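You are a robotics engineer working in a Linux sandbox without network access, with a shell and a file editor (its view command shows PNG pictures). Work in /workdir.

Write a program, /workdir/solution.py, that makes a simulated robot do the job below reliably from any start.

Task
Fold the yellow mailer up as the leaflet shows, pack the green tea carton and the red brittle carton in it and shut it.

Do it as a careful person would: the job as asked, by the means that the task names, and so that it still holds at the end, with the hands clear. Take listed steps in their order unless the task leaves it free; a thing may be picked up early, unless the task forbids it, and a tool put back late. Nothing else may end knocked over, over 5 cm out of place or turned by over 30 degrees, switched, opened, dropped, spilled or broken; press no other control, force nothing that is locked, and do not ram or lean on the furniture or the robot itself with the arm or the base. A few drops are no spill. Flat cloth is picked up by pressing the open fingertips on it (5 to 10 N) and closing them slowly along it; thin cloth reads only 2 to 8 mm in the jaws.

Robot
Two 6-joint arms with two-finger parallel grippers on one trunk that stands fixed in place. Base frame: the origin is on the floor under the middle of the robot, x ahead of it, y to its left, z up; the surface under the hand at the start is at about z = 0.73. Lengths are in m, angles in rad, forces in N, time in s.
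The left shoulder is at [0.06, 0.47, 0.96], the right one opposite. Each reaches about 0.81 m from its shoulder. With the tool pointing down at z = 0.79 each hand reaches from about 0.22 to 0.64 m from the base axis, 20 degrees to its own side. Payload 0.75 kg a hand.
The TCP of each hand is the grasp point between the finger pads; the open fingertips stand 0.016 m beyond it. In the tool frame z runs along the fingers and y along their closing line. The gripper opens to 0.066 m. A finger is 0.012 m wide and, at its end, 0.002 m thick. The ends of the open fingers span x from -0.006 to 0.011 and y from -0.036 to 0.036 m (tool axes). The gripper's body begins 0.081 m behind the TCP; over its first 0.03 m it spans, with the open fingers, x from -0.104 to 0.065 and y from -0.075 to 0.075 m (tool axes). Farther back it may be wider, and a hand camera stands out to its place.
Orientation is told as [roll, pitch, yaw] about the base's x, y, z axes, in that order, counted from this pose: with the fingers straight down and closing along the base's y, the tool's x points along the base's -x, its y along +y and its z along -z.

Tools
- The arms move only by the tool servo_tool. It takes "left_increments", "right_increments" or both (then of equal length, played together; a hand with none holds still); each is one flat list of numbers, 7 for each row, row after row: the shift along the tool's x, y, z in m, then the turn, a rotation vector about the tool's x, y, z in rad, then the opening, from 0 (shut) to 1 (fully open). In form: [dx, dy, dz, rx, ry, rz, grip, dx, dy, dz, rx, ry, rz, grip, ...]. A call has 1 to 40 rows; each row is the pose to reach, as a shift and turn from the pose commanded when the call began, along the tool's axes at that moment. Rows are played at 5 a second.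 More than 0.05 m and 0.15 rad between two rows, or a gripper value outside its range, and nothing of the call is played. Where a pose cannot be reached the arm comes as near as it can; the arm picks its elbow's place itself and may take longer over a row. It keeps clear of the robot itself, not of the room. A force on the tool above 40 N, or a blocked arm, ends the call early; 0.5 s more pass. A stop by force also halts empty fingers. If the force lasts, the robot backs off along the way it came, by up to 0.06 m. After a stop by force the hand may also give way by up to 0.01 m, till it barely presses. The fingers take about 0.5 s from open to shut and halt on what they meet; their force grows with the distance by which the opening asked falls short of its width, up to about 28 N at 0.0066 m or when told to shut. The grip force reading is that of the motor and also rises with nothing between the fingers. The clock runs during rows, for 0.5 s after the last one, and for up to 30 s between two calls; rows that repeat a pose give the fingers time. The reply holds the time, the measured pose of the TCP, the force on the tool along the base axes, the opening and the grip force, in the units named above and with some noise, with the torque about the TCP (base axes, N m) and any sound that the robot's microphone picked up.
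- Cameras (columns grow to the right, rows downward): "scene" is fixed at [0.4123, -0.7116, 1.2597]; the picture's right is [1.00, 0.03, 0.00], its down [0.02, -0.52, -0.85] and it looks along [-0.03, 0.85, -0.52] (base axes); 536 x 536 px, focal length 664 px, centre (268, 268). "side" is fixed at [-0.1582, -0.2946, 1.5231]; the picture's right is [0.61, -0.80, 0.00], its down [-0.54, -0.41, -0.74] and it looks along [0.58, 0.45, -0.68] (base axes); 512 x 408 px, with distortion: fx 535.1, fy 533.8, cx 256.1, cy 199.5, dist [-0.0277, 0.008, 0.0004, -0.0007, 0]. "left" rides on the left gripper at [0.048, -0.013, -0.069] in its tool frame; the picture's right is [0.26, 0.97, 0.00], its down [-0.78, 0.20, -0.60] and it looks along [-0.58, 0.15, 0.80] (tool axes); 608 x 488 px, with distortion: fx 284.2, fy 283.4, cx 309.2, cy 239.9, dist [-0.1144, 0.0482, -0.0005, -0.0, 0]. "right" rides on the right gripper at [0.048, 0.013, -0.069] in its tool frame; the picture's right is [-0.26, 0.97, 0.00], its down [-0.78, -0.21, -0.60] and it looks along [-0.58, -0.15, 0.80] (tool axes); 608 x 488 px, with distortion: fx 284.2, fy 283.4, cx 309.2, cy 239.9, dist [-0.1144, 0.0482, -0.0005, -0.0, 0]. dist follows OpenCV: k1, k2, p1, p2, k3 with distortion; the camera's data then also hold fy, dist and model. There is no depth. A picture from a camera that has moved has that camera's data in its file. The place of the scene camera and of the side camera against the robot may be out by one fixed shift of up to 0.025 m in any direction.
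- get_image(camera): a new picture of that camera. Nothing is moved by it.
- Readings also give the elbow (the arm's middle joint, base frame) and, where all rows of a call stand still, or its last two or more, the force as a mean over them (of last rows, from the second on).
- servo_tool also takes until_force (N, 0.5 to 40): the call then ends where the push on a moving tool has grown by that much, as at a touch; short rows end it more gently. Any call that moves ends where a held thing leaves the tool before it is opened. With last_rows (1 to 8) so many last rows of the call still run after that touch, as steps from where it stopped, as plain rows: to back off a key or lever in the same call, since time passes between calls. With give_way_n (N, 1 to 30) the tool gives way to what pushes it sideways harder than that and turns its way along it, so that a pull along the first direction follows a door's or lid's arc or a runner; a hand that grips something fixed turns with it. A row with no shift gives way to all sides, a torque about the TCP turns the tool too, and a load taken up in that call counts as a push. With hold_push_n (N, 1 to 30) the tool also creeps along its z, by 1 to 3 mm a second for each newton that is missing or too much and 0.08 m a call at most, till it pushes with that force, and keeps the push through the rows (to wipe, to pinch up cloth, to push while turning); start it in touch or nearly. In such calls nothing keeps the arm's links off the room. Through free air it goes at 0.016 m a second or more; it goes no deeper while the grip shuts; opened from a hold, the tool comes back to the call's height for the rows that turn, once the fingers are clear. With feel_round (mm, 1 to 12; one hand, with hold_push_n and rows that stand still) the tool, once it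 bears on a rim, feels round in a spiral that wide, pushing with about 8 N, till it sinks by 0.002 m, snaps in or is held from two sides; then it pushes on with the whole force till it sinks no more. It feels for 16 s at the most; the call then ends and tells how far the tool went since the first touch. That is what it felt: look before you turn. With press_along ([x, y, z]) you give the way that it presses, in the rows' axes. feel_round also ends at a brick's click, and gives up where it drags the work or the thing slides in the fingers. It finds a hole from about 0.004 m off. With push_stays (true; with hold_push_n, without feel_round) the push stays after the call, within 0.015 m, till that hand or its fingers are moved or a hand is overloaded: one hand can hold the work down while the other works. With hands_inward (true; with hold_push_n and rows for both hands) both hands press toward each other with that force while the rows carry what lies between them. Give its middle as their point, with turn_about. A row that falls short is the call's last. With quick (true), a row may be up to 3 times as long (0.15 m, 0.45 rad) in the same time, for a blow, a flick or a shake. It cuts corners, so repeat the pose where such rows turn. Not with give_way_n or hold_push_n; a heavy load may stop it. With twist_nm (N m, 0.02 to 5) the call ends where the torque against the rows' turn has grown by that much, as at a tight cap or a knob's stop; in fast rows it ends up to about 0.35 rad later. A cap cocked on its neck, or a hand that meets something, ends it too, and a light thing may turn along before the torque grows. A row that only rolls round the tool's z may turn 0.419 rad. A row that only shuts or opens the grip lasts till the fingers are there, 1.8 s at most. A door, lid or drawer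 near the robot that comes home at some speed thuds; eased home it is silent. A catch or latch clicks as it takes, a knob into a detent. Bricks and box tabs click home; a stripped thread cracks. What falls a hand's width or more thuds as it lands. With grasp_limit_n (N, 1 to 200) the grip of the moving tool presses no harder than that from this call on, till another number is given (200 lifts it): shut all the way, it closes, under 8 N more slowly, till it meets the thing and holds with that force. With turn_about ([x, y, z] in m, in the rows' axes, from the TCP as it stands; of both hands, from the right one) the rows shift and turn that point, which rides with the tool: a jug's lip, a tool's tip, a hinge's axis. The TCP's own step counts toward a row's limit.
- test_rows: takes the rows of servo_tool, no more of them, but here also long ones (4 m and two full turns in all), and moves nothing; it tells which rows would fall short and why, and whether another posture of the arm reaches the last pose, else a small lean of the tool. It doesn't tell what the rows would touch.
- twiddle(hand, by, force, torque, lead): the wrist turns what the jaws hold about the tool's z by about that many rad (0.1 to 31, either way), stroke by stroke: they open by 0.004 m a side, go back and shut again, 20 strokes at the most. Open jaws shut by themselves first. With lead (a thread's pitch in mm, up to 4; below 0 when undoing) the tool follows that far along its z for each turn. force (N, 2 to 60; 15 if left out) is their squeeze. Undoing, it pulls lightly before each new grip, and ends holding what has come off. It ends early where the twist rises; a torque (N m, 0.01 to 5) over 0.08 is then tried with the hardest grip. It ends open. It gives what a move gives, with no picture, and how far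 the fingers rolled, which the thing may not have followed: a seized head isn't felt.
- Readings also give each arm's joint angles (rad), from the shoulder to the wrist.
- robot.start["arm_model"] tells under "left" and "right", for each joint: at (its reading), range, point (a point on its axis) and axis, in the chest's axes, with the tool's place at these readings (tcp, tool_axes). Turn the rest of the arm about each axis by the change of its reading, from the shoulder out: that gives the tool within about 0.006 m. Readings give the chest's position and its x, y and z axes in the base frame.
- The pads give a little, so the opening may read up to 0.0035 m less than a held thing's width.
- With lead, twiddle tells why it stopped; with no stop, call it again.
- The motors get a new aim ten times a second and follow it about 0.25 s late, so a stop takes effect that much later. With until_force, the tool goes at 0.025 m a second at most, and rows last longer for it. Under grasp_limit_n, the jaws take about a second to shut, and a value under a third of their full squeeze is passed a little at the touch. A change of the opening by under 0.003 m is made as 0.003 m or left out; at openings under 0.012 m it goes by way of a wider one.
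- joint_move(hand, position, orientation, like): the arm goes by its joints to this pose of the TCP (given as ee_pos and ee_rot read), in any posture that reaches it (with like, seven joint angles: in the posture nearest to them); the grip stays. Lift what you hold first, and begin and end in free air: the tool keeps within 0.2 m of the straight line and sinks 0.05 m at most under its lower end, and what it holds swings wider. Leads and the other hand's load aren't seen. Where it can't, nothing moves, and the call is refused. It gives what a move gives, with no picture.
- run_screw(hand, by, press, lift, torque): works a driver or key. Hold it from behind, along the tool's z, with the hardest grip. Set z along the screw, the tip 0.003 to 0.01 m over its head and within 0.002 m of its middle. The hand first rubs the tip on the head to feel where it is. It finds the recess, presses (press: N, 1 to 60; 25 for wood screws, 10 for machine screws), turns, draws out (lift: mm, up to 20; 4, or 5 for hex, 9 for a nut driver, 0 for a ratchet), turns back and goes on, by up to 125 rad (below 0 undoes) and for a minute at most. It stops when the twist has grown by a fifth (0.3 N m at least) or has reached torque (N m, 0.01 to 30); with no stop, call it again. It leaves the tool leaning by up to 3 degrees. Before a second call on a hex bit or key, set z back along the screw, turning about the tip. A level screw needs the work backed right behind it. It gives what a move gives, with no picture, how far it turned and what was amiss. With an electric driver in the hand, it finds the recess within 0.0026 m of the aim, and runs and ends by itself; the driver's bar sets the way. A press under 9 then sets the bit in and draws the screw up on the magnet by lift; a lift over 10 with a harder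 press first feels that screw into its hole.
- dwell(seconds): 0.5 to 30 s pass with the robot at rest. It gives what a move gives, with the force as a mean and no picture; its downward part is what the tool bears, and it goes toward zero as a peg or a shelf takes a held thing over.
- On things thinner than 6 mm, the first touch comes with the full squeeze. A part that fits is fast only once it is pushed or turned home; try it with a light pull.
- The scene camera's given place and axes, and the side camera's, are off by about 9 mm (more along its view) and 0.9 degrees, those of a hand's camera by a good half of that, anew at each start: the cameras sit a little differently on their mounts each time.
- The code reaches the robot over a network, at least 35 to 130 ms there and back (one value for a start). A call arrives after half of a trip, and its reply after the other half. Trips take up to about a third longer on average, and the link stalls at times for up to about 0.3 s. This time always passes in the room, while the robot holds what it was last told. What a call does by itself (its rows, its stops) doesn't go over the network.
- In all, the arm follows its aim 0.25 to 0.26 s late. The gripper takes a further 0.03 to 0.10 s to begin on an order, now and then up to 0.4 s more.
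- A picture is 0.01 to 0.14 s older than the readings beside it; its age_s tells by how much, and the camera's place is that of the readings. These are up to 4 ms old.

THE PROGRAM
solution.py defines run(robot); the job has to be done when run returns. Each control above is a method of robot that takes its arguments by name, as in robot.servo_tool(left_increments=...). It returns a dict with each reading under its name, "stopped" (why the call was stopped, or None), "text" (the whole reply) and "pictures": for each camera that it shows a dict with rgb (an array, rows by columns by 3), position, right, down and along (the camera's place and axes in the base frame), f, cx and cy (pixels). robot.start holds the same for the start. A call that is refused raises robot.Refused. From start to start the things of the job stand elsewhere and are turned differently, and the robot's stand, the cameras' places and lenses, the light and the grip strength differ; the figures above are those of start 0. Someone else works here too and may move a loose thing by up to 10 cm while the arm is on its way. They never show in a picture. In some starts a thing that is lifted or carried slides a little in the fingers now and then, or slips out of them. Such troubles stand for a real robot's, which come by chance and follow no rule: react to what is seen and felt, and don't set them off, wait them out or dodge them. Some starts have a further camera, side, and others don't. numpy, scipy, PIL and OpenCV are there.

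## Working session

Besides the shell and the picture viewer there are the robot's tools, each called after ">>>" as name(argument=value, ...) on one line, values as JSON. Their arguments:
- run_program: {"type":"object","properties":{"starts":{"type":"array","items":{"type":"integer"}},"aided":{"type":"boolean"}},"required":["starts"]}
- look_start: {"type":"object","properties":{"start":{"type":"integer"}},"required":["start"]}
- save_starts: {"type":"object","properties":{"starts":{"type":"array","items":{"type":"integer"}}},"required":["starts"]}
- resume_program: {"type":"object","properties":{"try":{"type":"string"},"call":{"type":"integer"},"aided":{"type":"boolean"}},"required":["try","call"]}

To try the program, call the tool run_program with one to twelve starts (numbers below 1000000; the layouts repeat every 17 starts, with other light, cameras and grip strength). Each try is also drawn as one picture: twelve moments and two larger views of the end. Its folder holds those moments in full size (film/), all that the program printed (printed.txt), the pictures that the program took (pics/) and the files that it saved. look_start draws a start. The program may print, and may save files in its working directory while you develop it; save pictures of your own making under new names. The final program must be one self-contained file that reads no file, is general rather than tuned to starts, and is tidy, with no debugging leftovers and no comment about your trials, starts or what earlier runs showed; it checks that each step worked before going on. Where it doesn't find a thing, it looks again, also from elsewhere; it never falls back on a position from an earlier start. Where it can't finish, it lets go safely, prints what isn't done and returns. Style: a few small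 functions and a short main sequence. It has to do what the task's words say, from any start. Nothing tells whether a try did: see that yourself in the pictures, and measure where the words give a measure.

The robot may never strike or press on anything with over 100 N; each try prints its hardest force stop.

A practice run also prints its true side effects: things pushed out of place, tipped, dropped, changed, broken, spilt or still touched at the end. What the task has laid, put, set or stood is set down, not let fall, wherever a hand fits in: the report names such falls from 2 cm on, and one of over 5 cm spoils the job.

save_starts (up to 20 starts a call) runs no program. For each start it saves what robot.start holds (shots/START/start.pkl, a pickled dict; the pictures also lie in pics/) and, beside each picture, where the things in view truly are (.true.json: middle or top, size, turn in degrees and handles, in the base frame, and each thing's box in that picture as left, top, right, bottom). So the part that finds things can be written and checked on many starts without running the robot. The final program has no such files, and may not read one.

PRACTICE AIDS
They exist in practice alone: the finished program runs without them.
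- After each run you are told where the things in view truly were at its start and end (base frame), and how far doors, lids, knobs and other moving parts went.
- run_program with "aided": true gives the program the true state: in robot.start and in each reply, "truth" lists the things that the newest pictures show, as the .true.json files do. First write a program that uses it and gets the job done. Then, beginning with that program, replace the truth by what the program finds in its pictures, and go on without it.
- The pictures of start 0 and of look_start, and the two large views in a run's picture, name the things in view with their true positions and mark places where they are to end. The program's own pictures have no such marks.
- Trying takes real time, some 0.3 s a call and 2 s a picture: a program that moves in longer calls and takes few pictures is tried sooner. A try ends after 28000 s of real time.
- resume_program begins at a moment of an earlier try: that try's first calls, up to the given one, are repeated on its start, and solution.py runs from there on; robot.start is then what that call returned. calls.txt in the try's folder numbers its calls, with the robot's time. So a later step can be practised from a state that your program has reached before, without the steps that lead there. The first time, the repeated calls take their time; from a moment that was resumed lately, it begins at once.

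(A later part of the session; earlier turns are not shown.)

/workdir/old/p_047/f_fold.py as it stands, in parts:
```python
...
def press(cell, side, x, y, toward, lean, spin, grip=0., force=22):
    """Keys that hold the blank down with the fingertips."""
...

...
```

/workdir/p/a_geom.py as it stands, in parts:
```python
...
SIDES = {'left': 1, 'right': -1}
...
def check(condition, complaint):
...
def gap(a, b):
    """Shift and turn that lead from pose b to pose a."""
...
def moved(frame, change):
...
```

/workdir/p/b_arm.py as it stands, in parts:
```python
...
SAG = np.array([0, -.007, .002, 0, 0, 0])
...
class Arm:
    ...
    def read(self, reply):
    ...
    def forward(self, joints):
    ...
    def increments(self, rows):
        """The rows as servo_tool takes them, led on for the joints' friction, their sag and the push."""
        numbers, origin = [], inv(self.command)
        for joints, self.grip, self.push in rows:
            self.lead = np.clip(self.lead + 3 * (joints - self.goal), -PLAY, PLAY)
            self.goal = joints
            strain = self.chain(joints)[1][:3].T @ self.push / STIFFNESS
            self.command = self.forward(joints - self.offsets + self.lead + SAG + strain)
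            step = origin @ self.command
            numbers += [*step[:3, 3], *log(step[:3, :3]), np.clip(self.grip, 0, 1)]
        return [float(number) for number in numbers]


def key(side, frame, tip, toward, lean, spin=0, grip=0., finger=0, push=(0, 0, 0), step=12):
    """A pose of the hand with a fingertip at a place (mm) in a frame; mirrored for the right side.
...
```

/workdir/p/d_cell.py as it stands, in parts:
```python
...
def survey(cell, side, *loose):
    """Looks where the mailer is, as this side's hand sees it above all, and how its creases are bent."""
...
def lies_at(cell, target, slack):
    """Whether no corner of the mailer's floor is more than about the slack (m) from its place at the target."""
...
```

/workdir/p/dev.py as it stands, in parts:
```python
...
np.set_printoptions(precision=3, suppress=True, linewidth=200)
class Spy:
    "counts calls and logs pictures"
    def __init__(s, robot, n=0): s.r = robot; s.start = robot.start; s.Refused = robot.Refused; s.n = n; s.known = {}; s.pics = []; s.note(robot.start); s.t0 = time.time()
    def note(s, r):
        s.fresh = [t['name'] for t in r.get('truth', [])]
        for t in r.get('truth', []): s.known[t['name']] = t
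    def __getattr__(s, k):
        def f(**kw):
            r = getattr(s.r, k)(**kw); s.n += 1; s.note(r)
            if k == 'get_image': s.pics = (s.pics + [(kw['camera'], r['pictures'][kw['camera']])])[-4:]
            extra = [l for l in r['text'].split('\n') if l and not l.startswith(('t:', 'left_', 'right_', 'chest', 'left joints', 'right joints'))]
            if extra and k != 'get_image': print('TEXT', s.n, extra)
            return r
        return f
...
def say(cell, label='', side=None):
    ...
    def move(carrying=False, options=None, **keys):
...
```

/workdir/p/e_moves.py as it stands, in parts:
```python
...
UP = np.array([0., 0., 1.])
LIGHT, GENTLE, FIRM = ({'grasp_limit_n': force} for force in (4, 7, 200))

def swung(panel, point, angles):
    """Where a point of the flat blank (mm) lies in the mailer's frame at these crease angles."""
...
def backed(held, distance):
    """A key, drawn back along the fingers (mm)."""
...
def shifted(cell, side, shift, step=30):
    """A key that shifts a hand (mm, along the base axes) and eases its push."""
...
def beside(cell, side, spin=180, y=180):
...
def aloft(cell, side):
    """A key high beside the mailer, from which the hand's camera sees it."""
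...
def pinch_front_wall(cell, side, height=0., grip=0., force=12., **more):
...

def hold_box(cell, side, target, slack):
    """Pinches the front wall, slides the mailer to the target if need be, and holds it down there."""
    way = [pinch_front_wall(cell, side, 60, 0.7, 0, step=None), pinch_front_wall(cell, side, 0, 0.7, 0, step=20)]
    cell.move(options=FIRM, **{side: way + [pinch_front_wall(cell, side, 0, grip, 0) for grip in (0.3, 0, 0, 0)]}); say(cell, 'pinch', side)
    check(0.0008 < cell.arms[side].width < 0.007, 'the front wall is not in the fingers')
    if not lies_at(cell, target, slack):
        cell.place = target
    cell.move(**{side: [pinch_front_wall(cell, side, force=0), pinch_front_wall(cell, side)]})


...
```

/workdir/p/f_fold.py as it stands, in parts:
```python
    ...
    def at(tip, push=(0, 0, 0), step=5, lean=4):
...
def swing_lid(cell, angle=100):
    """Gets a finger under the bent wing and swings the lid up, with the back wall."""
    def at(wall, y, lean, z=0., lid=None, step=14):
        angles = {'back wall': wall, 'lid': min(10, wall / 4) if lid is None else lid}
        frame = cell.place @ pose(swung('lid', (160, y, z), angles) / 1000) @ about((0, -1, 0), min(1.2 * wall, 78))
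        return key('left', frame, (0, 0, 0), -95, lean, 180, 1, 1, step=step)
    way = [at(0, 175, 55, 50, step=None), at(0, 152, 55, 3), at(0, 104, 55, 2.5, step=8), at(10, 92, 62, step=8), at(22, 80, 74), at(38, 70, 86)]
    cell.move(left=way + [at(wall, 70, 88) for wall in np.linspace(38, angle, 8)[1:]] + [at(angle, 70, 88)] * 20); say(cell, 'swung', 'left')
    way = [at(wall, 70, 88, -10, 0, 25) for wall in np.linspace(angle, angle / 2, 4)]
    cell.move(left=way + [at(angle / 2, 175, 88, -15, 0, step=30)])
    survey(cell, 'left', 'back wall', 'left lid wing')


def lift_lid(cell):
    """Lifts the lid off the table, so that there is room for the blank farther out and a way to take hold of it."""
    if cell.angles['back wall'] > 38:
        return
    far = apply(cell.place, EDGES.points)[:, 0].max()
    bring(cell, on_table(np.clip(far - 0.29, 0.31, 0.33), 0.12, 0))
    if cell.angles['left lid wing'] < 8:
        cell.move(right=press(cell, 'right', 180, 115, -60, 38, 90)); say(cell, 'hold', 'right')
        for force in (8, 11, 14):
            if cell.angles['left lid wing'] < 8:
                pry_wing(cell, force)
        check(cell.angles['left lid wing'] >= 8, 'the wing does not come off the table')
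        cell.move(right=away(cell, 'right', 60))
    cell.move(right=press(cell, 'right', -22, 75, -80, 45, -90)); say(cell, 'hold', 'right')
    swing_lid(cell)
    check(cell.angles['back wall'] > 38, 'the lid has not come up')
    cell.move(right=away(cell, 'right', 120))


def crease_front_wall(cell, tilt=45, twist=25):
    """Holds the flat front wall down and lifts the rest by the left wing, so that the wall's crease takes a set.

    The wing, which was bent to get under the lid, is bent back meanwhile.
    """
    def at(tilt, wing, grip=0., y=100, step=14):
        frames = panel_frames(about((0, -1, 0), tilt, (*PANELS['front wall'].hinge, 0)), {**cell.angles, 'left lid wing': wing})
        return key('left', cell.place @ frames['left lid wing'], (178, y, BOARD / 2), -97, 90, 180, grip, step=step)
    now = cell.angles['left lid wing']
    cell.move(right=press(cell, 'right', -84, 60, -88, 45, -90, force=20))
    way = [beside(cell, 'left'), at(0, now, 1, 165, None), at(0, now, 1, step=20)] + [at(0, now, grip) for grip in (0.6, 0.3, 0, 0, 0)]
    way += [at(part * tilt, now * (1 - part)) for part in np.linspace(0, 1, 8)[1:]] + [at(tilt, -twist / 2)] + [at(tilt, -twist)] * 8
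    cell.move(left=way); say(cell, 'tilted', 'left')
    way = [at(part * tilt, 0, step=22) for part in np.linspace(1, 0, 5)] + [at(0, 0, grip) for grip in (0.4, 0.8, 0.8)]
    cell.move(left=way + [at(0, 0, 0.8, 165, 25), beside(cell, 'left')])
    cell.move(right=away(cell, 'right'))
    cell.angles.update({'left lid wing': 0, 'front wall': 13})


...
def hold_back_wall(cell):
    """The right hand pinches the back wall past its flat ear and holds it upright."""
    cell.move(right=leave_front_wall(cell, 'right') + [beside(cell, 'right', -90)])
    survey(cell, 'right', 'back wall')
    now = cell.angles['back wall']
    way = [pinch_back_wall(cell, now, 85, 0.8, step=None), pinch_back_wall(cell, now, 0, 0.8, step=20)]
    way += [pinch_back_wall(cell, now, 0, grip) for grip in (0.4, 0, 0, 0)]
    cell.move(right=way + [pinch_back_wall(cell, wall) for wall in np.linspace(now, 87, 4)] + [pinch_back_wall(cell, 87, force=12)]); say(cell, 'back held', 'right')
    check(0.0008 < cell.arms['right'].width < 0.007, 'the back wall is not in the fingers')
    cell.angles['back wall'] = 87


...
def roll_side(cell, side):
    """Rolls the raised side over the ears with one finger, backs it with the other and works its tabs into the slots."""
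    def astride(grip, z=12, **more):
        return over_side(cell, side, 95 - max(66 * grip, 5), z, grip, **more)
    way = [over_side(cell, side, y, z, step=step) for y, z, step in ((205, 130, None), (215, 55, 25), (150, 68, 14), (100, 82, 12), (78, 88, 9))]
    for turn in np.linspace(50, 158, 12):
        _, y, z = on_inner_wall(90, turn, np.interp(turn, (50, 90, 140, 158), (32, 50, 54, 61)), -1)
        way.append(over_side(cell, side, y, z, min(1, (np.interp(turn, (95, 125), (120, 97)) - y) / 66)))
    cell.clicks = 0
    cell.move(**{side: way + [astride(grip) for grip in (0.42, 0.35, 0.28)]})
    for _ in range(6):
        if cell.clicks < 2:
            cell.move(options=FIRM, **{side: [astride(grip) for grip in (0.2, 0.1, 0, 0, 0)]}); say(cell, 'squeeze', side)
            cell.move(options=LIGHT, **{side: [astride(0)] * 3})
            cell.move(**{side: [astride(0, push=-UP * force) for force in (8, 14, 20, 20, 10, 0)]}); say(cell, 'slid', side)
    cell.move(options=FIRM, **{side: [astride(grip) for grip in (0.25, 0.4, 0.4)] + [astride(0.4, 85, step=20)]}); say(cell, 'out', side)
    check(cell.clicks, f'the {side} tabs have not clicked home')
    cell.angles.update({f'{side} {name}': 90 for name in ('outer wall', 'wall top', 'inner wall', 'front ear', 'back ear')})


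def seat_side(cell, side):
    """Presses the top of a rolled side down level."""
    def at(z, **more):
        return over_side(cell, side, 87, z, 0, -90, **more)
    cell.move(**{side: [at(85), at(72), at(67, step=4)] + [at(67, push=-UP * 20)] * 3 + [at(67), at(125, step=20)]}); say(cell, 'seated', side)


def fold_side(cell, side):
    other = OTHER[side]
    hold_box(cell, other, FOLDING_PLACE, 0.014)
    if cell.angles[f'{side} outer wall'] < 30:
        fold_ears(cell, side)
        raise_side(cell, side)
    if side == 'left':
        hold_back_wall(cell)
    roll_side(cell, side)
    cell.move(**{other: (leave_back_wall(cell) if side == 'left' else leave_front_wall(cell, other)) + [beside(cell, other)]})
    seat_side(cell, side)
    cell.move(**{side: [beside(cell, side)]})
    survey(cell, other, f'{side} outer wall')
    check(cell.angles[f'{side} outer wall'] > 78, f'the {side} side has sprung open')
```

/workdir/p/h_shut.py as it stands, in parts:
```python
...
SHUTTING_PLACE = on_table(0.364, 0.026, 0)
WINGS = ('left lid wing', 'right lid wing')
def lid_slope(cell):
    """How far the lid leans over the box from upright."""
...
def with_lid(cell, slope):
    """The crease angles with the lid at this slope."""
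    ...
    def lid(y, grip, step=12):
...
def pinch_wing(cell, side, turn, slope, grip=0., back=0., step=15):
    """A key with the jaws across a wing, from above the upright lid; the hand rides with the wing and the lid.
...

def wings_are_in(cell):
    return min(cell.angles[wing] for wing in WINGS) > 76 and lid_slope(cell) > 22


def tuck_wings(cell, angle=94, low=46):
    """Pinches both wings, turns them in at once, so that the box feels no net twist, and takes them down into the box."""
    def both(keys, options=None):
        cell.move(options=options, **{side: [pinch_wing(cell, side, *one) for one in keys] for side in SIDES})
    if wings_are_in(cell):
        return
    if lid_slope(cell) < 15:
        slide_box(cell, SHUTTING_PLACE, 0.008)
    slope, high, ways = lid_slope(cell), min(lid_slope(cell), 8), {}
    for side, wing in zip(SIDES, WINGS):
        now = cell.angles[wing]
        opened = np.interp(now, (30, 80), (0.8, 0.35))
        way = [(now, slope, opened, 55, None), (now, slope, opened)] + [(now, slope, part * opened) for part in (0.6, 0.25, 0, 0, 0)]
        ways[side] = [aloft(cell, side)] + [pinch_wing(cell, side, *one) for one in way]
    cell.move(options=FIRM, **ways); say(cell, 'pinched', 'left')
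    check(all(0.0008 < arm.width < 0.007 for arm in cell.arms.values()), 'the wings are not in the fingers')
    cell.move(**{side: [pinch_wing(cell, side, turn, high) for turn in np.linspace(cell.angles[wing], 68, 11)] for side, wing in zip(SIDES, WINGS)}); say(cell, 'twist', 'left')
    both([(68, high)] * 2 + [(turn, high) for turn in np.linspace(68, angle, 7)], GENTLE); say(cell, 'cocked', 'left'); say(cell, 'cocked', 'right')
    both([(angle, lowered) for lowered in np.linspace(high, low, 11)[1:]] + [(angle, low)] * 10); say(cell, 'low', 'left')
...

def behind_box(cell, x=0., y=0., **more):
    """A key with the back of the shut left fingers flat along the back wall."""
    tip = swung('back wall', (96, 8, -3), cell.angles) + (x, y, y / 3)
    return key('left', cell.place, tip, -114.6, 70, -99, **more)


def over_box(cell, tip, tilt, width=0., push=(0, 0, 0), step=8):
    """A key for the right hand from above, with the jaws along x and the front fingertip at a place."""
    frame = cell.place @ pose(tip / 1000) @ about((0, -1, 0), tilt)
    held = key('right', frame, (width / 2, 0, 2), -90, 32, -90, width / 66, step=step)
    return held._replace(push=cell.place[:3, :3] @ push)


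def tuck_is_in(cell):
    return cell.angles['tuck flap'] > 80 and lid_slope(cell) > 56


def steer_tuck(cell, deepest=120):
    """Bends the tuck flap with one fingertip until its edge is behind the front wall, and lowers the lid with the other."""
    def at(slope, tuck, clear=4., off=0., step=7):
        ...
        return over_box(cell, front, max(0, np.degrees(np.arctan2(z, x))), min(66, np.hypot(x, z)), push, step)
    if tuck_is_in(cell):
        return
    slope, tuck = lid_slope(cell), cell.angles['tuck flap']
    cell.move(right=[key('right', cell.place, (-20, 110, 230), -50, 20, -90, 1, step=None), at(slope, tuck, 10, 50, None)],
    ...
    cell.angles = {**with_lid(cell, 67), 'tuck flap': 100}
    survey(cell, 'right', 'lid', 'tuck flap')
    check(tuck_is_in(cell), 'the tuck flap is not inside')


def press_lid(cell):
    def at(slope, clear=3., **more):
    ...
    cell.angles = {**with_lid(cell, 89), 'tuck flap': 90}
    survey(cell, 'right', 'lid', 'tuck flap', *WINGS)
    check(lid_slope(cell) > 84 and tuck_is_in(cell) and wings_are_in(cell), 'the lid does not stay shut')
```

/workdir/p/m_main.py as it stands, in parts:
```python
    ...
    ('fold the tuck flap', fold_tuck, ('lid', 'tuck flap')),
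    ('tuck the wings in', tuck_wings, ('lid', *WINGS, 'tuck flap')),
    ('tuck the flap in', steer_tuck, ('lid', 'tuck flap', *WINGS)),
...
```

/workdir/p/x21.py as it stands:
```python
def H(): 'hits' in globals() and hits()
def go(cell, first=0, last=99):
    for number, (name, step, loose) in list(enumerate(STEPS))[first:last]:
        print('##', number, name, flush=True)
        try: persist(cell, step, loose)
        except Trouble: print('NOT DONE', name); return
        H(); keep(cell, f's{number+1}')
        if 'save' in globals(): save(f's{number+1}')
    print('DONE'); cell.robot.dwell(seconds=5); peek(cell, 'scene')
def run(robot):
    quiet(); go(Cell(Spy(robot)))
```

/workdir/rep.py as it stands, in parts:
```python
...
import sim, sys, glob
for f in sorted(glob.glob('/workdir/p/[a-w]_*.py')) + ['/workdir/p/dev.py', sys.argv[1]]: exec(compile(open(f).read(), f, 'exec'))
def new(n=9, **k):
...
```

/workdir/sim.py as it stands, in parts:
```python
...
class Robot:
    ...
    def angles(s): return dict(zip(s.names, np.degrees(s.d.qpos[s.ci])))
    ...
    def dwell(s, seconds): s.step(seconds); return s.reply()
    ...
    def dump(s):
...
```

View /workdir/v/a.png

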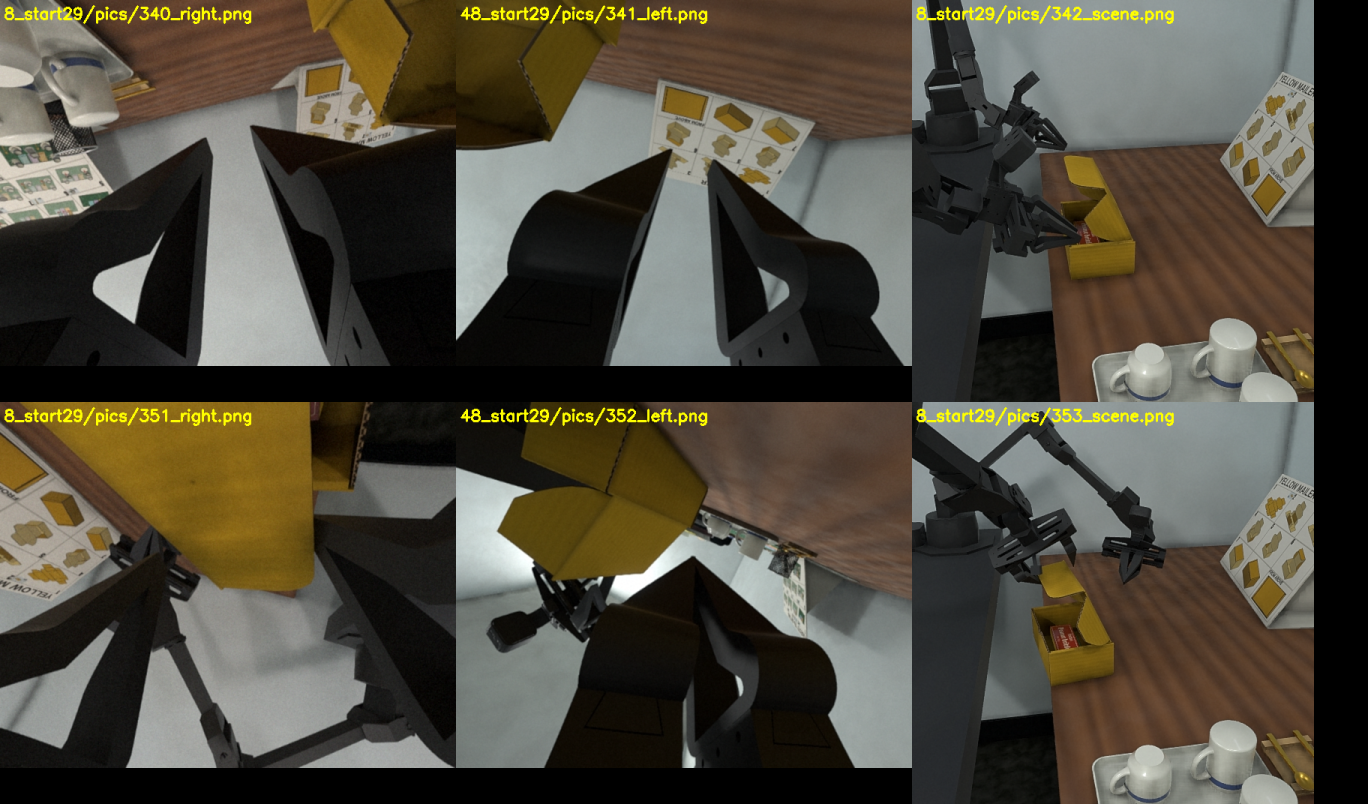

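```bash
cd /workdir
python3 - <<'E'
s=open('p/b_arm.py').read()
s=s.replace("""            self.command = self.forward(joints - self.offsets + self.lead + SAG + strain)
""","""            change = gap(self.forward(joints - self.offsets + self.lead + SAG + strain), self.command)
            excess = np.linalg.norm([change[:3] / 0.048, change[3:] / 0.145], axis=1).max()
            self.command = moved(self.command, change / max(1, excess))
""")
open('p/b_arm.py','w').write(s)
s=open('p/dev.py').read()
s=s.replace("""            if k == 'get_image': s.pics""","""            if k == 'servo_tool' and CELL and 'dump' not in dir(type(s.r)):
                pickle.dump((s.n, r['t'], r['stopped'], {h: dict(goal=a.goal, lead=a.lead, push=a.push, command=a.command, offsets=a.offsets, moved=h + '_increments' in kw, **{q: r[h + '_' + q] for q in ('joint angles', 'ee_pos', 'ee_rot', 'contact_force', 'moment', 'width')}) for h, a in CELL[0].arms.items()}), open('track.pkl', 'ab'))
            if k == 'get_image': s.pics""")
s=s.replace("class Spy:","CELL = []\nclass Spy:")
s=s.replace("""def go(cell, first=0, last=99):
""","""def go(cell, first=0, last=99):
    CELL[:] = [cell]
""")
open('p/dev.py','w').write(s)
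s=open('p/f_fold.py').read()
s=s.replace("""    way = [at(0, 175, 55, 50, step=None), at(0, 152, 55, 3), at(0, 104, 55, 2.5, step=8), at(10, 92, 62, step=8), at(22, 80, 74), at(38, 70, 86)]
    cell.move(left=way + [at(wall, 70, 88) for wall in np.linspace(38, angle, 8)[1:]] + [at(angle, 70, 88)] * 20); say(cell, 'swung', 'left')
    way = [at(wall, 70, 88, -10, 0, 25) for wall in np.linspace(angle, angle / 2, 4)]
""","""    cell.move(left=[at(0, 175, 55, 50, step=None)])
    survey(cell, 'left')
    way = [at(0, 152, 55, 3), at(0, 104, 55, 2.5, step=8), at(10, 92, 62, step=8), at(22, 76, 74), at(38, 60, 86)]
    cell.move(left=way + [at(wall, 60, 88) for wall in np.linspace(38, angle, 8)[1:]] + [at(angle, 60, 88)] * 20); say(cell, 'swung', 'left')
    way = [at(wall, 60, 88, -10, 0, 25) for wall in np.linspace(angle, angle / 2, 4)]
""")
s=s.replace("press(cell, 'right', -22, 75, -80, 45, -90)","press(cell, 'right', -22, 50, -80, 45, -90)")
s=s.replace("for force in (8, 11, 14):","for force in (10, 12, 14):")
open('p/f_fold.py','w').write(s)
E
timeout 560 python3 rep.py p/x21.py "setup((.32,.12,0), k=dict(mu=.4)); cell.clicks=0; go(cell, 3, 4)" | cut -c1-250
```

```text
## 3 lift the lid
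6   SEE 179 0.69 300,115,1 moved -10,-5,1 vs 0,-1,0 
12   SEE 179 0.69 300,115,1 moved -10,-5,1 vs 0,-1,0 
18   SEE 178 0.69 300,115,1 moved -10,-5,1 vs 0,-1,0 
24   SEE 177 0.69 300,115,1 moved -10,-5,1 vs 0,-1,0 
Trouble: the mailer does not slide into place.
24 t29 TROUBLE  | 300,115 1 | 
36   SEE 249 0.77 300,116,1 moved 0,1,0 vs 0,0,0 
42   SEE 178 0.69 300,115,1 moved -10,-5,1 vs 0,-1,0 
48   SEE 179 0.69 301,115,1 moved -9,-5,1 vs 0,0,0 
54   SEE 179 0.69 301,115,0 moved -9,-5,0 vs 0,0,0 
60   SEE 179 0.69 301,115,0 moved -9,-5,0 vs 0,0,0 
Trouble: the mailer does not slide into place.
60 t65 TROUBLE  | 301,115 0 | 
72   SEE 250 0.77 301,116,0 moved 0,1,0 vs 0,0,0 
78   SEE 179 0.69 301,115,0 moved -9,-5,0 vs 0,0,0 
84   SEE 180 0.70 301,115,0 moved -9,-5,0 vs 0,0,0 
90   SEE 179 0.69 301,115,0 moved -9,-5,0 vs 0,0,0 
96   SEE 178 0.69 301,115,0 moved -9,-5,0 vs 0,0,0 
Trouble: the mailer does not slide into place.
96 t100 TROUBLE  | 301,116 0 | 
108   SEE 248 0.77 301,116,0 moved 0,1,0 vs 0,0,0 
114   SEE 179 0.69 301,115,0 moved -9,-5,0 vs 0,0,0 
120   SEE 179 0.69 301,115,0 moved -9,-5,0 vs 0,0,0 
126   SEE 179 0.69 302,115,0 moved -8,-5,0 vs 0,0,0 
132   SEE 178 0.69 302,115,0 moved -8,-5,0 vs 0,0,0 
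Trouble: the mailer does not slide into place.
132 t136 TROUBLE  | 302,116 0 | 
NOT DONE lift the lid
   HITS ROW/r.f 9 LOW/l.f 11
```

```bash
cd /workdir && timeout 560 python3 rep.py p/x21.py "setup((.31,.12,0), k=dict(mu=.3)); cell.clicks=0; go(cell, 3, 4)" | cut -c1-250; timeout 560 python3 rep.py p/x21.py "setup((.33,.12,0), k=dict(mu=.3)); cell.clicks=0; go(cell, 3, 4)" | cut -c1-250
```

```text
## 3 lift the lid
1 t7 hold err 1,0,3 w-2 F -12,-13,32 | 310,120 0 | 
6   SEE 137 0.79 310,120,0 moved 0,0,0 vs 0,0,0 
7 t15 pried err -1,4,-4 w66 F 0,6,-2 | 310,120 0 | LLW 43
12   SEE 153 0.81 310,120,0 moved 0,0,0 vs 0,0,0 LLW 19
14 t26 hold err 1,1,4 w-2 F -5,-15,36 | 310,120 0 | LLW 19
19   SEE 171 0.77 310,122,0 moved 0,2,0 vs 0,1,0 
21 t40 swung err 22,9,3 w66 F 13,7,-6 | 317,116 -5 | BW 92 lid 22 TF -3.1 RLW -25
26   SEE 61 0.51 319,115,-5 moved 9,-7,-5 vs 2,-1,0 BW 48 lid 1(7) LLW 28(17) RLW -1(-9)
   HITS RLW/r.f 14 table/l.f 1 LLW/l.p f 10 LLW/l.f 8 base/r.f 18 r.rail/RLW 3 r.block/TF 1 r.rail/RBE ~10mm r.block/lid ~9mm lid/l.f 4 lid/l.p f 3
DONE
29 t45 peek  | 317,116 -5 | BW 49 lid 7.3 TF -1.1 RLW -8.6
## 3 lift the lid
1 t7 hold err 1,1,3 w-2 F -13,-14,32 | 308,128 -0 | 
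6   SEE 134 0.79 308,127,0 moved -13,6,0 vs 0,-1,0 
7 t15 pried err -1,3,-4 w66 F 0,6,-2 | 307,127 -0 | LLW 43
12   SEE 153 0.81 307,127,0 moved 0,0,0 vs 0,0,0 LLW 20
14 t26 hold err 1,1,4 w-2 F -5,-15,36 | 308,127 -0 | LLW 20
19   SEE 176 0.78 307,129,0 moved 0,2,0 vs 0,2,0 
21 t40 swung err 22,9,3 w66 F 13,7,-5 | 314,123 -5 | BW 92 lid 22 TF -2.7 RLW -25
26   SEE 61 0.51 314,121,-5 moved 7,-8,-5 vs 1,-2,0 BW 49 lid 1(7) LLW 27(19) RLW -1(-8)
   HITS RLW/r.f 12 table/l.f 10 LLW/l.p f 10 LLW/l.f 7 base/r.f 18 r.rail/RLW 3 r.rail/RBE ~10mm r.block/TF 1 r.block/lid ~9mm lid/l.f 5 lid/l.p f 3
DONE
29 t45 peek  | 314,123 -5 | BW 49 lid 7.0 RLW -8.3
```

```bash
cd /workdir && for h in "-22, 75" "-34, 60" "-30, 64"; do sed -i -E "s/press\(cell, 'right', -[0-9]+, [0-9]+, -80, 45, -90\)/press(cell, 'right', $h, -80, 45, -90)/" p/f_fold.py; echo $h; timeout 560 python3 rep.py p/x21.py "setup((.31,.12,0), k=dict(mu=.3), LLW=16); cell.clicks=0; go(cell, 3, 4)" | grep 'swung\|HITS' | cut -c1-250; done
```

```text
-22, 75
8 t24 swung err 18,8,3 w66 F 11,8,-6 | 315,117 -3 | BW 91 lid 26 RLW -3.8
   HITS base/r.f 9 LLW/l.p f 10 lid/l.p f 14 r.rail/RLW 3 lid/l.f 2 LLW/l.f 2 r.block/TF 5 r.block/lid ~4mm r.block/RLW ~8mm
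-34, 60
8 t24 swung err 17,8,1 w66 F 12,7,-8 | 317,116 -5 | BW 96 lid 22 RLW -11
   HITS base/r.f 9 LLW/l.p f 7 lid/l.p f 11 r.rail/RLW 1 lid/l.f 2 LLW/l.f 2 r.block/TF 0 r.block/lid ~10mm
-30, 64
8 t24 swung err 12,5,0 w66 F 10,5,-7 | 312,119 -1 | BW 95 lid 20 RLW -6.4
   HITS base/r.f 10 LLW/l.p f 4 lid/l.p f 5 r.rail/RLW 0 r.block/TF ~5mm r.block/lid ~11mm
```

```bash
cd /workdir && sed -i -E "s/press\(cell, 'right', -[0-9]+, [0-9]+, -80, 45, -90\)/press(cell, 'right', -30, 62, -80, 45, -90)/" p/f_fold.py && python3 - <<'E'
s=open('p/e_moves.py').read()
a=s.index('def hold_box'); 
s=s[:a]+'''def pinched(cell, side):
    return 0.0008 < cell.arms[side].width < 0.007


def hold_box(cell, side, target, slack):
    """Pinches the front wall, slides the mailer to the target if need be, and holds it down there."""
    way = [pinch_front_wall(cell, side, 60, 0.7, 0, step=None), pinch_front_wall(cell, side, 0, 0.7, 0, step=20)]
    cell.move(options=FIRM, **{side: way + [pinch_front_wall(cell, side, 0, grip, 0) for grip in (0.3, 0, 0, 0)]}); say(cell, 'pinch', side)
    check(pinched(cell, side), 'the front wall is not in the fingers')
    if not lies_at(cell, target, slack):
        cell.place = target
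    cell.move(**{side: [pinch_front_wall(cell, side, force=0), pinch_front_wall(cell, side)]})


def leave_front_wall(cell, side):
    return [pinch_front_wall(cell, side, 0, grip, 0) for grip in (0, 0.3, 0.6, 0.6)] + [pinch_front_wall(cell, side, 60, 0.6, 0, step=25)]


def slide_box(cell, target, slack):
    """Slides the folded box to the target by its front wall, reaching in under the lid."""
    def at(grip, back=0., **more):
        return backed(key('left', cell.place, (-56.5, 48, 48), -90, 40, -90, grip, **more), back)
    for _ in range(2):
        if not lies_at(cell, target, slack):
            cell.move(options=FIRM, left=[at(0.6, 80, step=None), at(0.6, step=20)] + [at(grip) for grip in (0.3, 0, 0, 0)]); say(cell, 'pinch', 'left')
            check(pinched(cell, 'left'), 'the front wall is not in the fingers')
            cell.place = target
            cell.move(left=[at(grip) for grip in (0, 0, 0, 0.3, 0.6, 0.6)] + [at(0.6, 80, step=25), beside(cell, 'left')])
            survey(cell, 'left')
    check(lies_at(cell, target, 2 * slack), 'the box does not slide into place')
'''
open('p/e_moves.py','w').write(s)

s=open('p/f_fold.py').read()
s=s.replace("check(0.0008 < cell.arms['right'].width < 0.007, 'the back","check(pinched(cell, 'right'), 'the back")
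s=s.replace("""    for _ in range(6):
        if cell.clicks < 2:""","""    for squeeze in (4, 8):
        if cell.clicks < 2:""")
s=s.replace("cell.move(options=LIGHT, **{side: [astride(0)] * 3})","cell.move(options={'grasp_limit_n': squeeze}, **{side: [astride(0)] * 3})")
s=s.replace("""    check(cell.clicks, f'the {side} tabs have not clicked home')
    cell.angles.update""","""    cell.angles.update""")
s=s.replace('''    """Presses the top of a rolled side down level."""''','''    """Presses the top of a rolled side down level, which sends the tabs home."""''')
s=s.replace("push=-UP * 20)] * 3 + [at(67), at(125, step=20)]}); say(cell, 'seated', side)","push=-UP * 22)] * 4 + [at(67), at(125, step=20)]}); say(cell, 'seated', side)")
s=s.replace("""    check(cell.angles[f'{side} outer wall'] > 78, f'the {side} side has sprung open')""","""    check(cell.clicks and cell.angles[f'{side} outer wall'] > 78, f'the {side} tabs have not clicked home')""")
open('p/f_fold.py','w').write(s)
s=open('p/e_moves.py').read()
s=s.replace("LIGHT, GENTLE, FIRM = ({'grasp_limit_n': force} for force in (4, 7, 200))","GENTLE, FIRM = {'grasp_limit_n': 7}, {'grasp_limit_n': 200}")
open('p/e_moves.py','w').write(s)

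s=open('p/h_shut.py').read()
a=s.index('def wings_are_in'); b=s.index('def behind_box'); c=s.index('def over_box'); d=s.index('def tuck_is_in')
over=s[c:d]
new='''def wings_are_in(cell):
    return min(cell.angles[wing] for wing in WINGS) > 76 and lid_slope(cell) > 30


def take_wings(cell):
    slope, ways = lid_slope(cell), {}
    for side, wing in zip(SIDES, WINGS):
        now = cell.angles[wing]
        opened = np.interp(now, (30, 80), (0.8, 0.35))
        way = [(now, slope, opened, 55, None), (now, slope, opened)] + [(now, slope, part * opened) for part in (0.6, 0.25, 0, 0, 0)]
        ways[side] = [aloft(cell, side)] + [pinch_wing(cell, side, *one) for one in way]
    cell.move(options=FIRM, **ways); say(cell, 'pinched', 'left')
    check(pinched(cell, 'left') and pinched(cell, 'right'), 'the wings are not in the fingers')


def leave_wing(cell, side, slope):
    way = [(88, slope, 0.15), (84, slope, 0.3), (84, slope, 0.3), (84, slope - 6, 0.3, 12), (84, slope - 6, 0.3, 36)]
    cell.move(options=FIRM, **{side: [pinch_wing(cell, side, *one) for one in way]}); say(cell, 'wing free', side)
    cell.move(**{side: [shifted(cell, side, (0, SIDES[side] * 110, 40))]})


'''+over+'''def set_lid(cell, slope, deepest=80):
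    """The right hand takes the lid over from the left and bends it well down, so that it stays low over the wings."""
    def at(slope, clear=0., **more):
        tip = swung('lid', (121.5 + 62 / np.sin(np.radians(slope)), 0, 0), with_lid(cell, slope))
        return over_box(cell, tip + UP * clear, -5, **more)
    leave_wing(cell, 'right', slope)
    cell.move(right=[aloft(cell, 'right'), at(slope, 80, step=None)])
    cell.angles = {**with_lid(cell, slope - 2), **dict.fromkeys(WINGS, 88)}
    survey(cell, 'right', 'lid')
    cell.move(right=[at(slope, 15, step=20), at(slope, step=5)]); say(cell, 'on lid', 'right')
    leave_wing(cell, 'left', slope)
    way = [at(lowered) for lowered in np.linspace(slope, deepest, 6)]
    cell.move(right=way + way[-1:] * 24, left=[aloft(cell, 'left')]); say(cell, 'lid set', 'right')
    cell.move(right=way[::-1] + [at(slope, 25), at(slope, 80, step=25)])
    survey(cell, 'right', 'lid', 'tuck flap', *WINGS)


def tuck_wings(cell, angle=94, low=46):
    """Pinches both wings, turns them in at once, so that the box feels no net twist, and takes them down into the box."""
    def both(keys, options=None):
        cell.move(options=options, **{side: [pinch_wing(cell, side, *one) for one in keys] for side in SIDES})
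    slide_box(cell, SHUTTING_PLACE, 0.008)
    high = min(lid_slope(cell), 8)
    take_wings(cell)
    cell.move(**{side: [pinch_wing(cell, side, turn, high) for turn in np.linspace(cell.angles[wing], 68, 11)] for side, wing in zip(SIDES, WINGS)}); say(cell, 'twist', 'left')
    both([(68, high)] * 2 + [(turn, high) for turn in np.linspace(68, angle, 7)], GENTLE); say(cell, 'cocked', 'left'); say(cell, 'cocked', 'right')
    both([(angle, lowered) for lowered in np.linspace(high, low, 11)[1:]] + [(88, low)] * 2); say(cell, 'low', 'left')
    set_lid(cell, low)
    check(wings_are_in(cell), 'the wings are not inside')


'''
s=s[:a]+new+s[b:c]+s[d:]
s=s.replace("""    if tuck_is_in(cell):
        return
    slope, tuck""","""    slide_box(cell, SHUTTING_PLACE, 0.018)
    slope, tuck""")
s=s.replace("""    survey(cell, 'right', 'lid', 'tuck flap')
    check(tuck_is_in(cell), 'the tuck flap is not inside')""","""    survey(cell, 'right', 'lid', 'tuck flap', *WINGS)
    check(tuck_is_in(cell) and wings_are_in(cell), 'the tuck flap is not inside')""")
s+='''

def shut(cell):
    if not wings_are_in(cell):
        tuck_wings(cell)
    if not tuck_is_in(cell):
        steer_tuck(cell)
    press_lid(cell)
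'''
open('p/h_shut.py','w').write(s)
s=open('p/m_main.py').read()
a=s.index("    ('tuck the wings in'"); b=s.index("def run")
s=s[:a]+"    ('shut the lid', shut, ('lid', 'tuck flap', *WINGS)))\n\n\n"+s[b:]
open('p/m_main.py','w').write(s)
E
(timeout 560 python3 rep.py p/x21.py "setup((.364,.026,0), ('left','right'), dict(mu=.25), True, FW=89, BW=90, TF=58); cell.clicks=0; r.film(2); go(cell, 12)" > /tmp/a.txt 2>&1 & timeout 560 python3 rep.py p/x21.py "setup((.385,.04,5), ('left','right'), dict(mu=.4), True, FW=89, BW=90, TF=58, lid=42, LLW=50, RLW=48); cell.clicks=0; go(cell, 12)" > /tmp/b.txt 2>&1; wait); for f in a b; do sed -E 's/ (L|R)(FE|BE|WT|IW) -?[0-9]+\((8[0-9]|9[0-9])\)//g' /tmp/$f.txt | cut -c1-260 | tail -40; echo; done
```

```text
## 12 shut the lid
1 t7 pinched err 5,12,-4 w1 F -2,8,6 | 368,26 1 tilt 2 | FW 88 BW 86 lid 1.9 TF 58 LFE 90 LBE 90 LOW 89 LWT 90 LIW 90 RFE 90 RBE 90 ROW 89 RWT 90 RIW 90
2 t10 twist err 1,4,-2 w2 F -8,15,3 | 377,26 1 tilt 3 | LLW 68 RLW 69
3 t13 cocked err 1,6,-3 w8 F -6,13,2 | 380,26 1 tilt 3 | LLW 87 RLW 89
3 t13 cocked err 2,-5,-2 w8 F -7,-15,3 | 380,26 1 tilt 3 | 
4 t16 low err 2,2,4 w8 F 2,2,9 | 382,26 1 tilt 10 | BW 91 lid 36 RLW 87
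5 t18 wing free err 3,-2,-2 w21 F 8,14,-12 | 346,0 -14 tilt 10 | 
11   SEE 65 0.52 286,-72,18 moved -78,-98,18 vs 0,0,0 BW 82 lid 14 LLW 89(46) RLW 88(46)
12 t29 on lid err 2,-1,1 w-2 F 0,1,8 | 260,-82 14 | BW 89 lid 24 LLW 46 RLW 46
13 t33 wing free err 66,13,-4 w20 F 24,15,-11 | 263,-83 11 tilt 8 | BW 91 LWT 93 LIW 87 LLW 85
15 t41 lid set err 7,1,14 w-2 F 0,-4,23 | 252,-83 13 | LWT 97 LIW 82 LLW 64 RLW 40
20   SEE -8 0.27 207,-54,-77 moved -79,18,-96 vs -44,29,-90 BW 84(91) lid 32(17) TF 52(59) LLW 91(51) RLW 90(46)
Trouble: the mailer is not seen clearly.
20 t45 TROUBLE  | 250,-83 13 | lid 17 LWT 94 LIW 85 LLW 51 RLW 46
32   SEE 104 0.70 248,-83,13 moved -38,-12,-6 vs 0,0,0 FW 91 BW 91 LLW 51 RLW 49(46)
33 t65 pinch err 12,-20,39 w-2 F 9,21,43 | 250,-84 12 | BW 86
Trouble: the front wall is not in the fingers.
33 t65 TROUBLE  | 250,-84 12 | 
45   SEE 103 0.69 249,-86,12 moved 0,-2,-1 vs 0,-2,0 BW 87
46 t85 pinch err 11,-19,38 w-2 F 8,16,48 | 252,-85 10 | lid 19
Trouble: the front wall is not in the fingers.
46 t85 TROUBLE  | 252,-85 10 | 
58   SEE 105 0.69 250,-86,10 moved 2,0,-2 vs 0,-1,0
59 t103 pinch err 20,-5,11 w-2 F 11,5,22 | 259,-89 5 | FW 85 BW 83 lid 26 LLW 58
Trouble: the front wall is not in the fingers.
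59 t103 TROUBLE  | 259,-89 5 | 
NOT DONE shut the lid
   HITS LLW/l.p f 46 LLW/l.f 28 RLW/r.f 30 RLW/r.p f 46 r.rail/TF 33 RWT/r.f 4 TF/r.f 25 FW/l.f 15 r.f/mugs ~9mm r.p f/mugs ~11mm lid/r.f 5 l.rail/LLW 4 r.cam/lid ~6mm r.cam/TF ~7mm l.rail/LOW ~1mm l.rail/LWT ~0mm l.rail/LIW ~2mm l.motor/shelf ~0mm l.rail/FW ~

## 12 shut the lid
1 t7 pinch err 1,-4,6 w2 F -8,10,14 | 387,31 4 | FW 89 BW 86 lid 27 TF 57 LFE 90 LBE 90 LOW 91 LWT 93 LIW 87 LLW 61 RFE 90 RBE 90 ROW 89 RWT 90 RIW 90 RLW 45
6   SEE 211 0.63 374,19,-1 moved 10,-7,-1 vs -1,0,0 LWT 96 LLW 53
7 t18 pinch err 2,-3,5 w2 F -7,9,12 | 377,11 -2 | LLW 64
12   SEE 218 0.63 366,17,-2 moved 2,-9,-2 vs -1,0,0 FW 86 LLW 59
13 t29 pinched err 2,-1,1 w2 F -4,6,6 | 366,17 -2 | LLW 59
14 t33 twist err -2,-2,-1 w1 F -6,10,4 | 347,17 -2 tilt 9 | BW 82 LLW 67 RLW 68
15 t35 cocked err 1,6,-3 w8 F -6,14,3 | 350,17 -1 tilt 10 | TF 49 LLW 84 RLW 87
15 t35 cocked err 2,-6,-3 w7 F -6,-15,3 | 350,17 -1 tilt 10 | 
16 t38 low err 1,1,3 w8 F 3,1,7 | 358,17 -2 tilt 2 | lid 57 LLW 87
17 t40 wing free err 4,-1,-1 w21 F 8,14,-12 | 324,-6 -16 tilt 7 | lid 54 TF 44
23   SEE -64 0.05 328,-58,25 moved -38,-75,28 vs 55,45,70 FW 80(90) BW 87(83) lid 45 TF 59(54)
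Trouble: the mailer is not seen clearly.
23 t49 TROUBLE  | 273,-103 -44 tilt 75 | lid 46 TF 54 LWT 89 LIW 91
35   SEE -87 0.05 329,-61,24 moved -36,-78,27 vs 56,42,69 FW 79(90) lid 66(46) TF 1(54) LOW 94(89) LLW 92(87) ROW 93(89) RLW -22(87)
Trouble: the mailer is not seen clearly.
35 t65 TROUBLE  | 273,-103 -45 tilt 75 | 
47   SEE -76 0.06 331,-56,27 moved -35,-74,29 vs 58,47,71 FW 79(90) BW 89(83) lid 64(46) TF 0(54) LOW 93(89) LLW 50(87) ROW 94(89) RLW -16(87)
Trouble: the mailer is not seen clearly.
47 t75 TROUBLE  | 273,-103 -45 tilt 75 | 
59   SEE -72 0.05 295,-71,44 moved -71,-88,46 vs 21,32,89 BW 81(83) lid 68(46) TF -0(54) LLW 75(87) ROW 97(89) RLW -14(87)
Trouble: the mailer is not seen clearly.
59 t85 TROUBLE  | 273,-103 -45 tilt 75 | 
NOT DONE shut the lid
   HITS l.rail/LLW 9 l.block/TF ~8mm FW/l.p f 29 l.block/r.f ~2mm LWT/l.f 7 LLW/l.p f 52 LLW/l.f 24 RLW/r.p f 58 RLW/r.f 18 TF/l.f 1 r.rail/TF 68 TF/r.f 33 r.cam/FW ~9mm r.cam/ROW ~11mm FW/l.f 43 LOW/l.f 2 r.rail/FW 4 r.motor/TF ~6mm r.block/TF ~3mm
```

```bash
cd /workdir && python3 - <<'E'
s=open('p/h_shut.py').read()
s=s.replace("""    way = [(88, slope, 0.15), (84, slope, 0.3), (84, slope, 0.3), (84, slope - 6, 0.3, 12), (84, slope - 6, 0.3, 36)]
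""","""    way = [(84, slope, 0.1), (82, slope, 0.22), (82, slope, 0.22), (82, slope, 0.22, 38)]
""")
s=s.replace("[shifted(cell, side, (0, SIDES[side] * 110, 40))]})","[shifted(cell, side, (0, SIDES[side] * 90, 8)), shifted(cell, side, (20, SIDES[side] * 120, 60))]})")
s=s.replace("+ [(88, low)] * 2); say","+ [(84, low)] * 2); say")
s=s.replace("def tuck_wings(cell, angle=94, low=46)","def tuck_wings(cell, angle=94, low=44)")
s=s.replace("deepest=80","deepest=74")
open('p/h_shut.py','w').write(s)
E
cat > /tmp/f.sh <<'E'
sed -E 's/ (L|R)(FE|BE|WT|IW) -?[0-9]+\((8[0-9]|9[0-9])\)//g' $1 | cut -c1-330 | head -${2:-28}; grep HITS $1 | tail -1 | cut -c1-400; echo
E
(timeout 560 python3 rep.py p/x21.py "setup((.364,.026,0), ('left','right'), dict(mu=.4, kc=.018), True, FW=89, BW=90, TF=58); cell.clicks=0; r.film(2); shut(cell)" > /tmp/a.txt 2>&1 & timeout 560 python3 rep.py p/x21.py "setup((.385,.04,5), ('left','right'), dict(mu=.3, kc=.018), True, FW=89, BW=90, TF=58, lid=36, LLW=50, RLW=48); cell.clicks=0; shut(cell)" > /tmp/b.txt 2>&1; wait); for f in a b; do bash /tmp/f.sh /tmp/$f.txt; done
```

```text
1 t7 pinched err 5,12,-4 w1 F -2,8,6 | 367,25 1 tilt 1 | FW 88 BW 86 lid 2.8 TF 57 LFE 89 LBE 89 LOW 89 LWT 90 LIW 90 RFE 89 RBE 90 ROW 89 RWT 90 RIW 90
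2 t10 twist err 1,4,-2 w2 F -8,15,3 | 378,26 1 tilt 3 | LLW 68 RLW 69
3 t13 cocked err 1,4,-2 w8 F -6,13,1 | 380,26 1 tilt 4 | LLW 89 RLW 90
3 t13 cocked err 1,-4,-1 w8 F -7,-14,2 | 380,26 1 tilt 4 | 
4 t16 low err 1,0,4 w7 F 0,12,10 | 383,26 1 tilt 10 | BW 91 lid 33 LLW 86 RLW 86
5 t17 wing free err 6,-4,-1 w17 F 8,13,-12 | 348,-1 -13 tilt 11 | 
11   SEE 117 0.58 373,-3,9 moved 9,-29,9 vs 0,0,0 FW 85 lid 16 LLW 93(49) RLW 82(49)
12 t29 on lid err -5,7,7 w-2 F -3,1,10 | 377,-3 9 | BW 88 lid 25 TF 118 LIW 88 LLW 48 RWT 92 RIW 88 RLW 49
13 t31 wing free err 0,0,0 w15 F 4,-11,-10 | 383,-3 9 | TF 113 LWT 92
15 t40 lid set err 3,5,17 w-2 F -5,-4,18 | 402,-1 10 tilt 2 | BW 85 lid 28 TF 122
20   SEE 134 0.57 406,-1,11 moved 34,2,1 vs 0,0,0 BW 83 TF 75(72) LLW 47 RLW 47
   HITS LLW/l.f 28 LLW/l.p f 27 RLW/r.f 26 RLW/r.p f 37 r.f/mugs ~2mm r.p f/mugs ~3mm TF/r.f 11 TF/r.p f 2 r.rail/lid 3 r.rail/TF 8
Traceback (most recent call last):
  File "/workdir/rep.py", line 31, in <module>
    try: exec(sys.argv[2])
         ~~~~^^^^^^^^^^^^^
  File "<string>", line 1, in <module>
  File "/workdir/p/h_shut.py", line 159, in shut
    tuck_wings(cell)
    ~~~~~~~~~~^^^^^^
  File "/workdir/p/h_shut.py", line 108, in tuck_wings
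    check(wings_are_in(cell), 'the wings are not inside')
    ~~~~~^^^^^^^^^^^^^^^^^^^^^^^^^^^^^^^^^^^^^^^^^^^^^^^^
  File "/workdir/p/a_geom.py", line 30, in check
    raise Trouble(complaint)
Trouble: the wings are not inside
   HITS LLW/l.f 28 LLW/l.p f 27 RLW/r.f 26 RLW/r.p f 37 r.f/mugs ~2mm r.p f/mugs ~3mm TF/r.f 11 TF/r.p f 2 r.rail/lid 3 r.rail/TF 8

1 t7 pinch err 3,-4,6 w2 F -8,10,15 | 389,30 4 | FW 89 BW 81 lid 29 TF 58 LFE 90 LBE 91 LOW 90 LWT 93 LIW 87 LLW 58 RFE 89 RBE 90 ROW 89 RWT 91 RIW 89 RLW 46
6   SEE 195 0.62 375,19,-1 moved 11,-7,-1 vs -1,0,0 LWT 95 LLW 54
7 t18 pinch err 4,-2,6 w2 F -7,10,13 | 379,11 -1 | LLW 64
12   SEE 214 0.62 366,17,-2 moved 2,-9,-2 vs -1,0,0 FW 87
13 t29 pinched err 2,-2,1 w2 F -4,6,6 | 367,17 -2 | LLW 56
14 t33 twist err -1,-2,0 w2 F -6,9,5 | 362,17 -2 | lid 17 LLW 67 RLW 68
15 t35 cocked err 2,6,-1 w8 F -6,13,4 | 365,17 -1 tilt 2 | lid 20 TF 50 LLW 86 RLW 87
15 t35 cocked err 2,-6,-1 w8 F -7,-15,4 | 365,17 -1 tilt 2 | 
16 t38 low err 0,-2,4 w7 F -1,10,8 | 366,17 -2 tilt 1 | lid 52
17 t40 wing free err 3,1,1 w17 F 7,15,-11 | 337,-1 -14 tilt 3 | 
23   SEE -41 0.16 309,147,12 moved -57,130,14 vs 42,173,49 FW 96(91) BW 88(81) lid 57(43) TF 55(23) ROW 94(89)
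   HITS l.rail/LLW 9 LWT/l.f 6 l.block/TF ~10mm FW/l.p f 27 l.block/r.f ~2mm LLW/l.p f 48 LLW/l.f 11 RLW/r.p f 55 RLW/r.f 10 TF/l.f 1 TF/r.f 16 FW/l.f 24 LOW/l.f 16 r.rail/TF 50 l.rail/FW ~0mm l.cam/FW ~11mm
Traceback (most recent call last):
  File "/workdir/rep.py", line 31, in <module>
    try: exec(sys.argv[2])
         ~~~~^^^^^^^^^^^^^
  File "<string>", line 1, in <module>
  File "/workdir/p/h_shut.py", line 159, in shut
    tuck_wings(cell)
    ~~~~~~~~~~^^^^^^
  File "/workdir/p/h_shut.py", line 107, in tuck_wings
    set_lid(cell, low)
    ~~~~~~~^^^^^^^^^^^
  File "/workdir/p/h_shut.py", line 88, in set_lid
    survey(cell, 'right', 'lid')
    ~~~~~~^^^^^^^^^^^^^^^^^^^^^^
  File "/workdir/p/d_cell.py", line 135, in survey
    check(found.score > 15, 'the mailer is not seen clearly')
```

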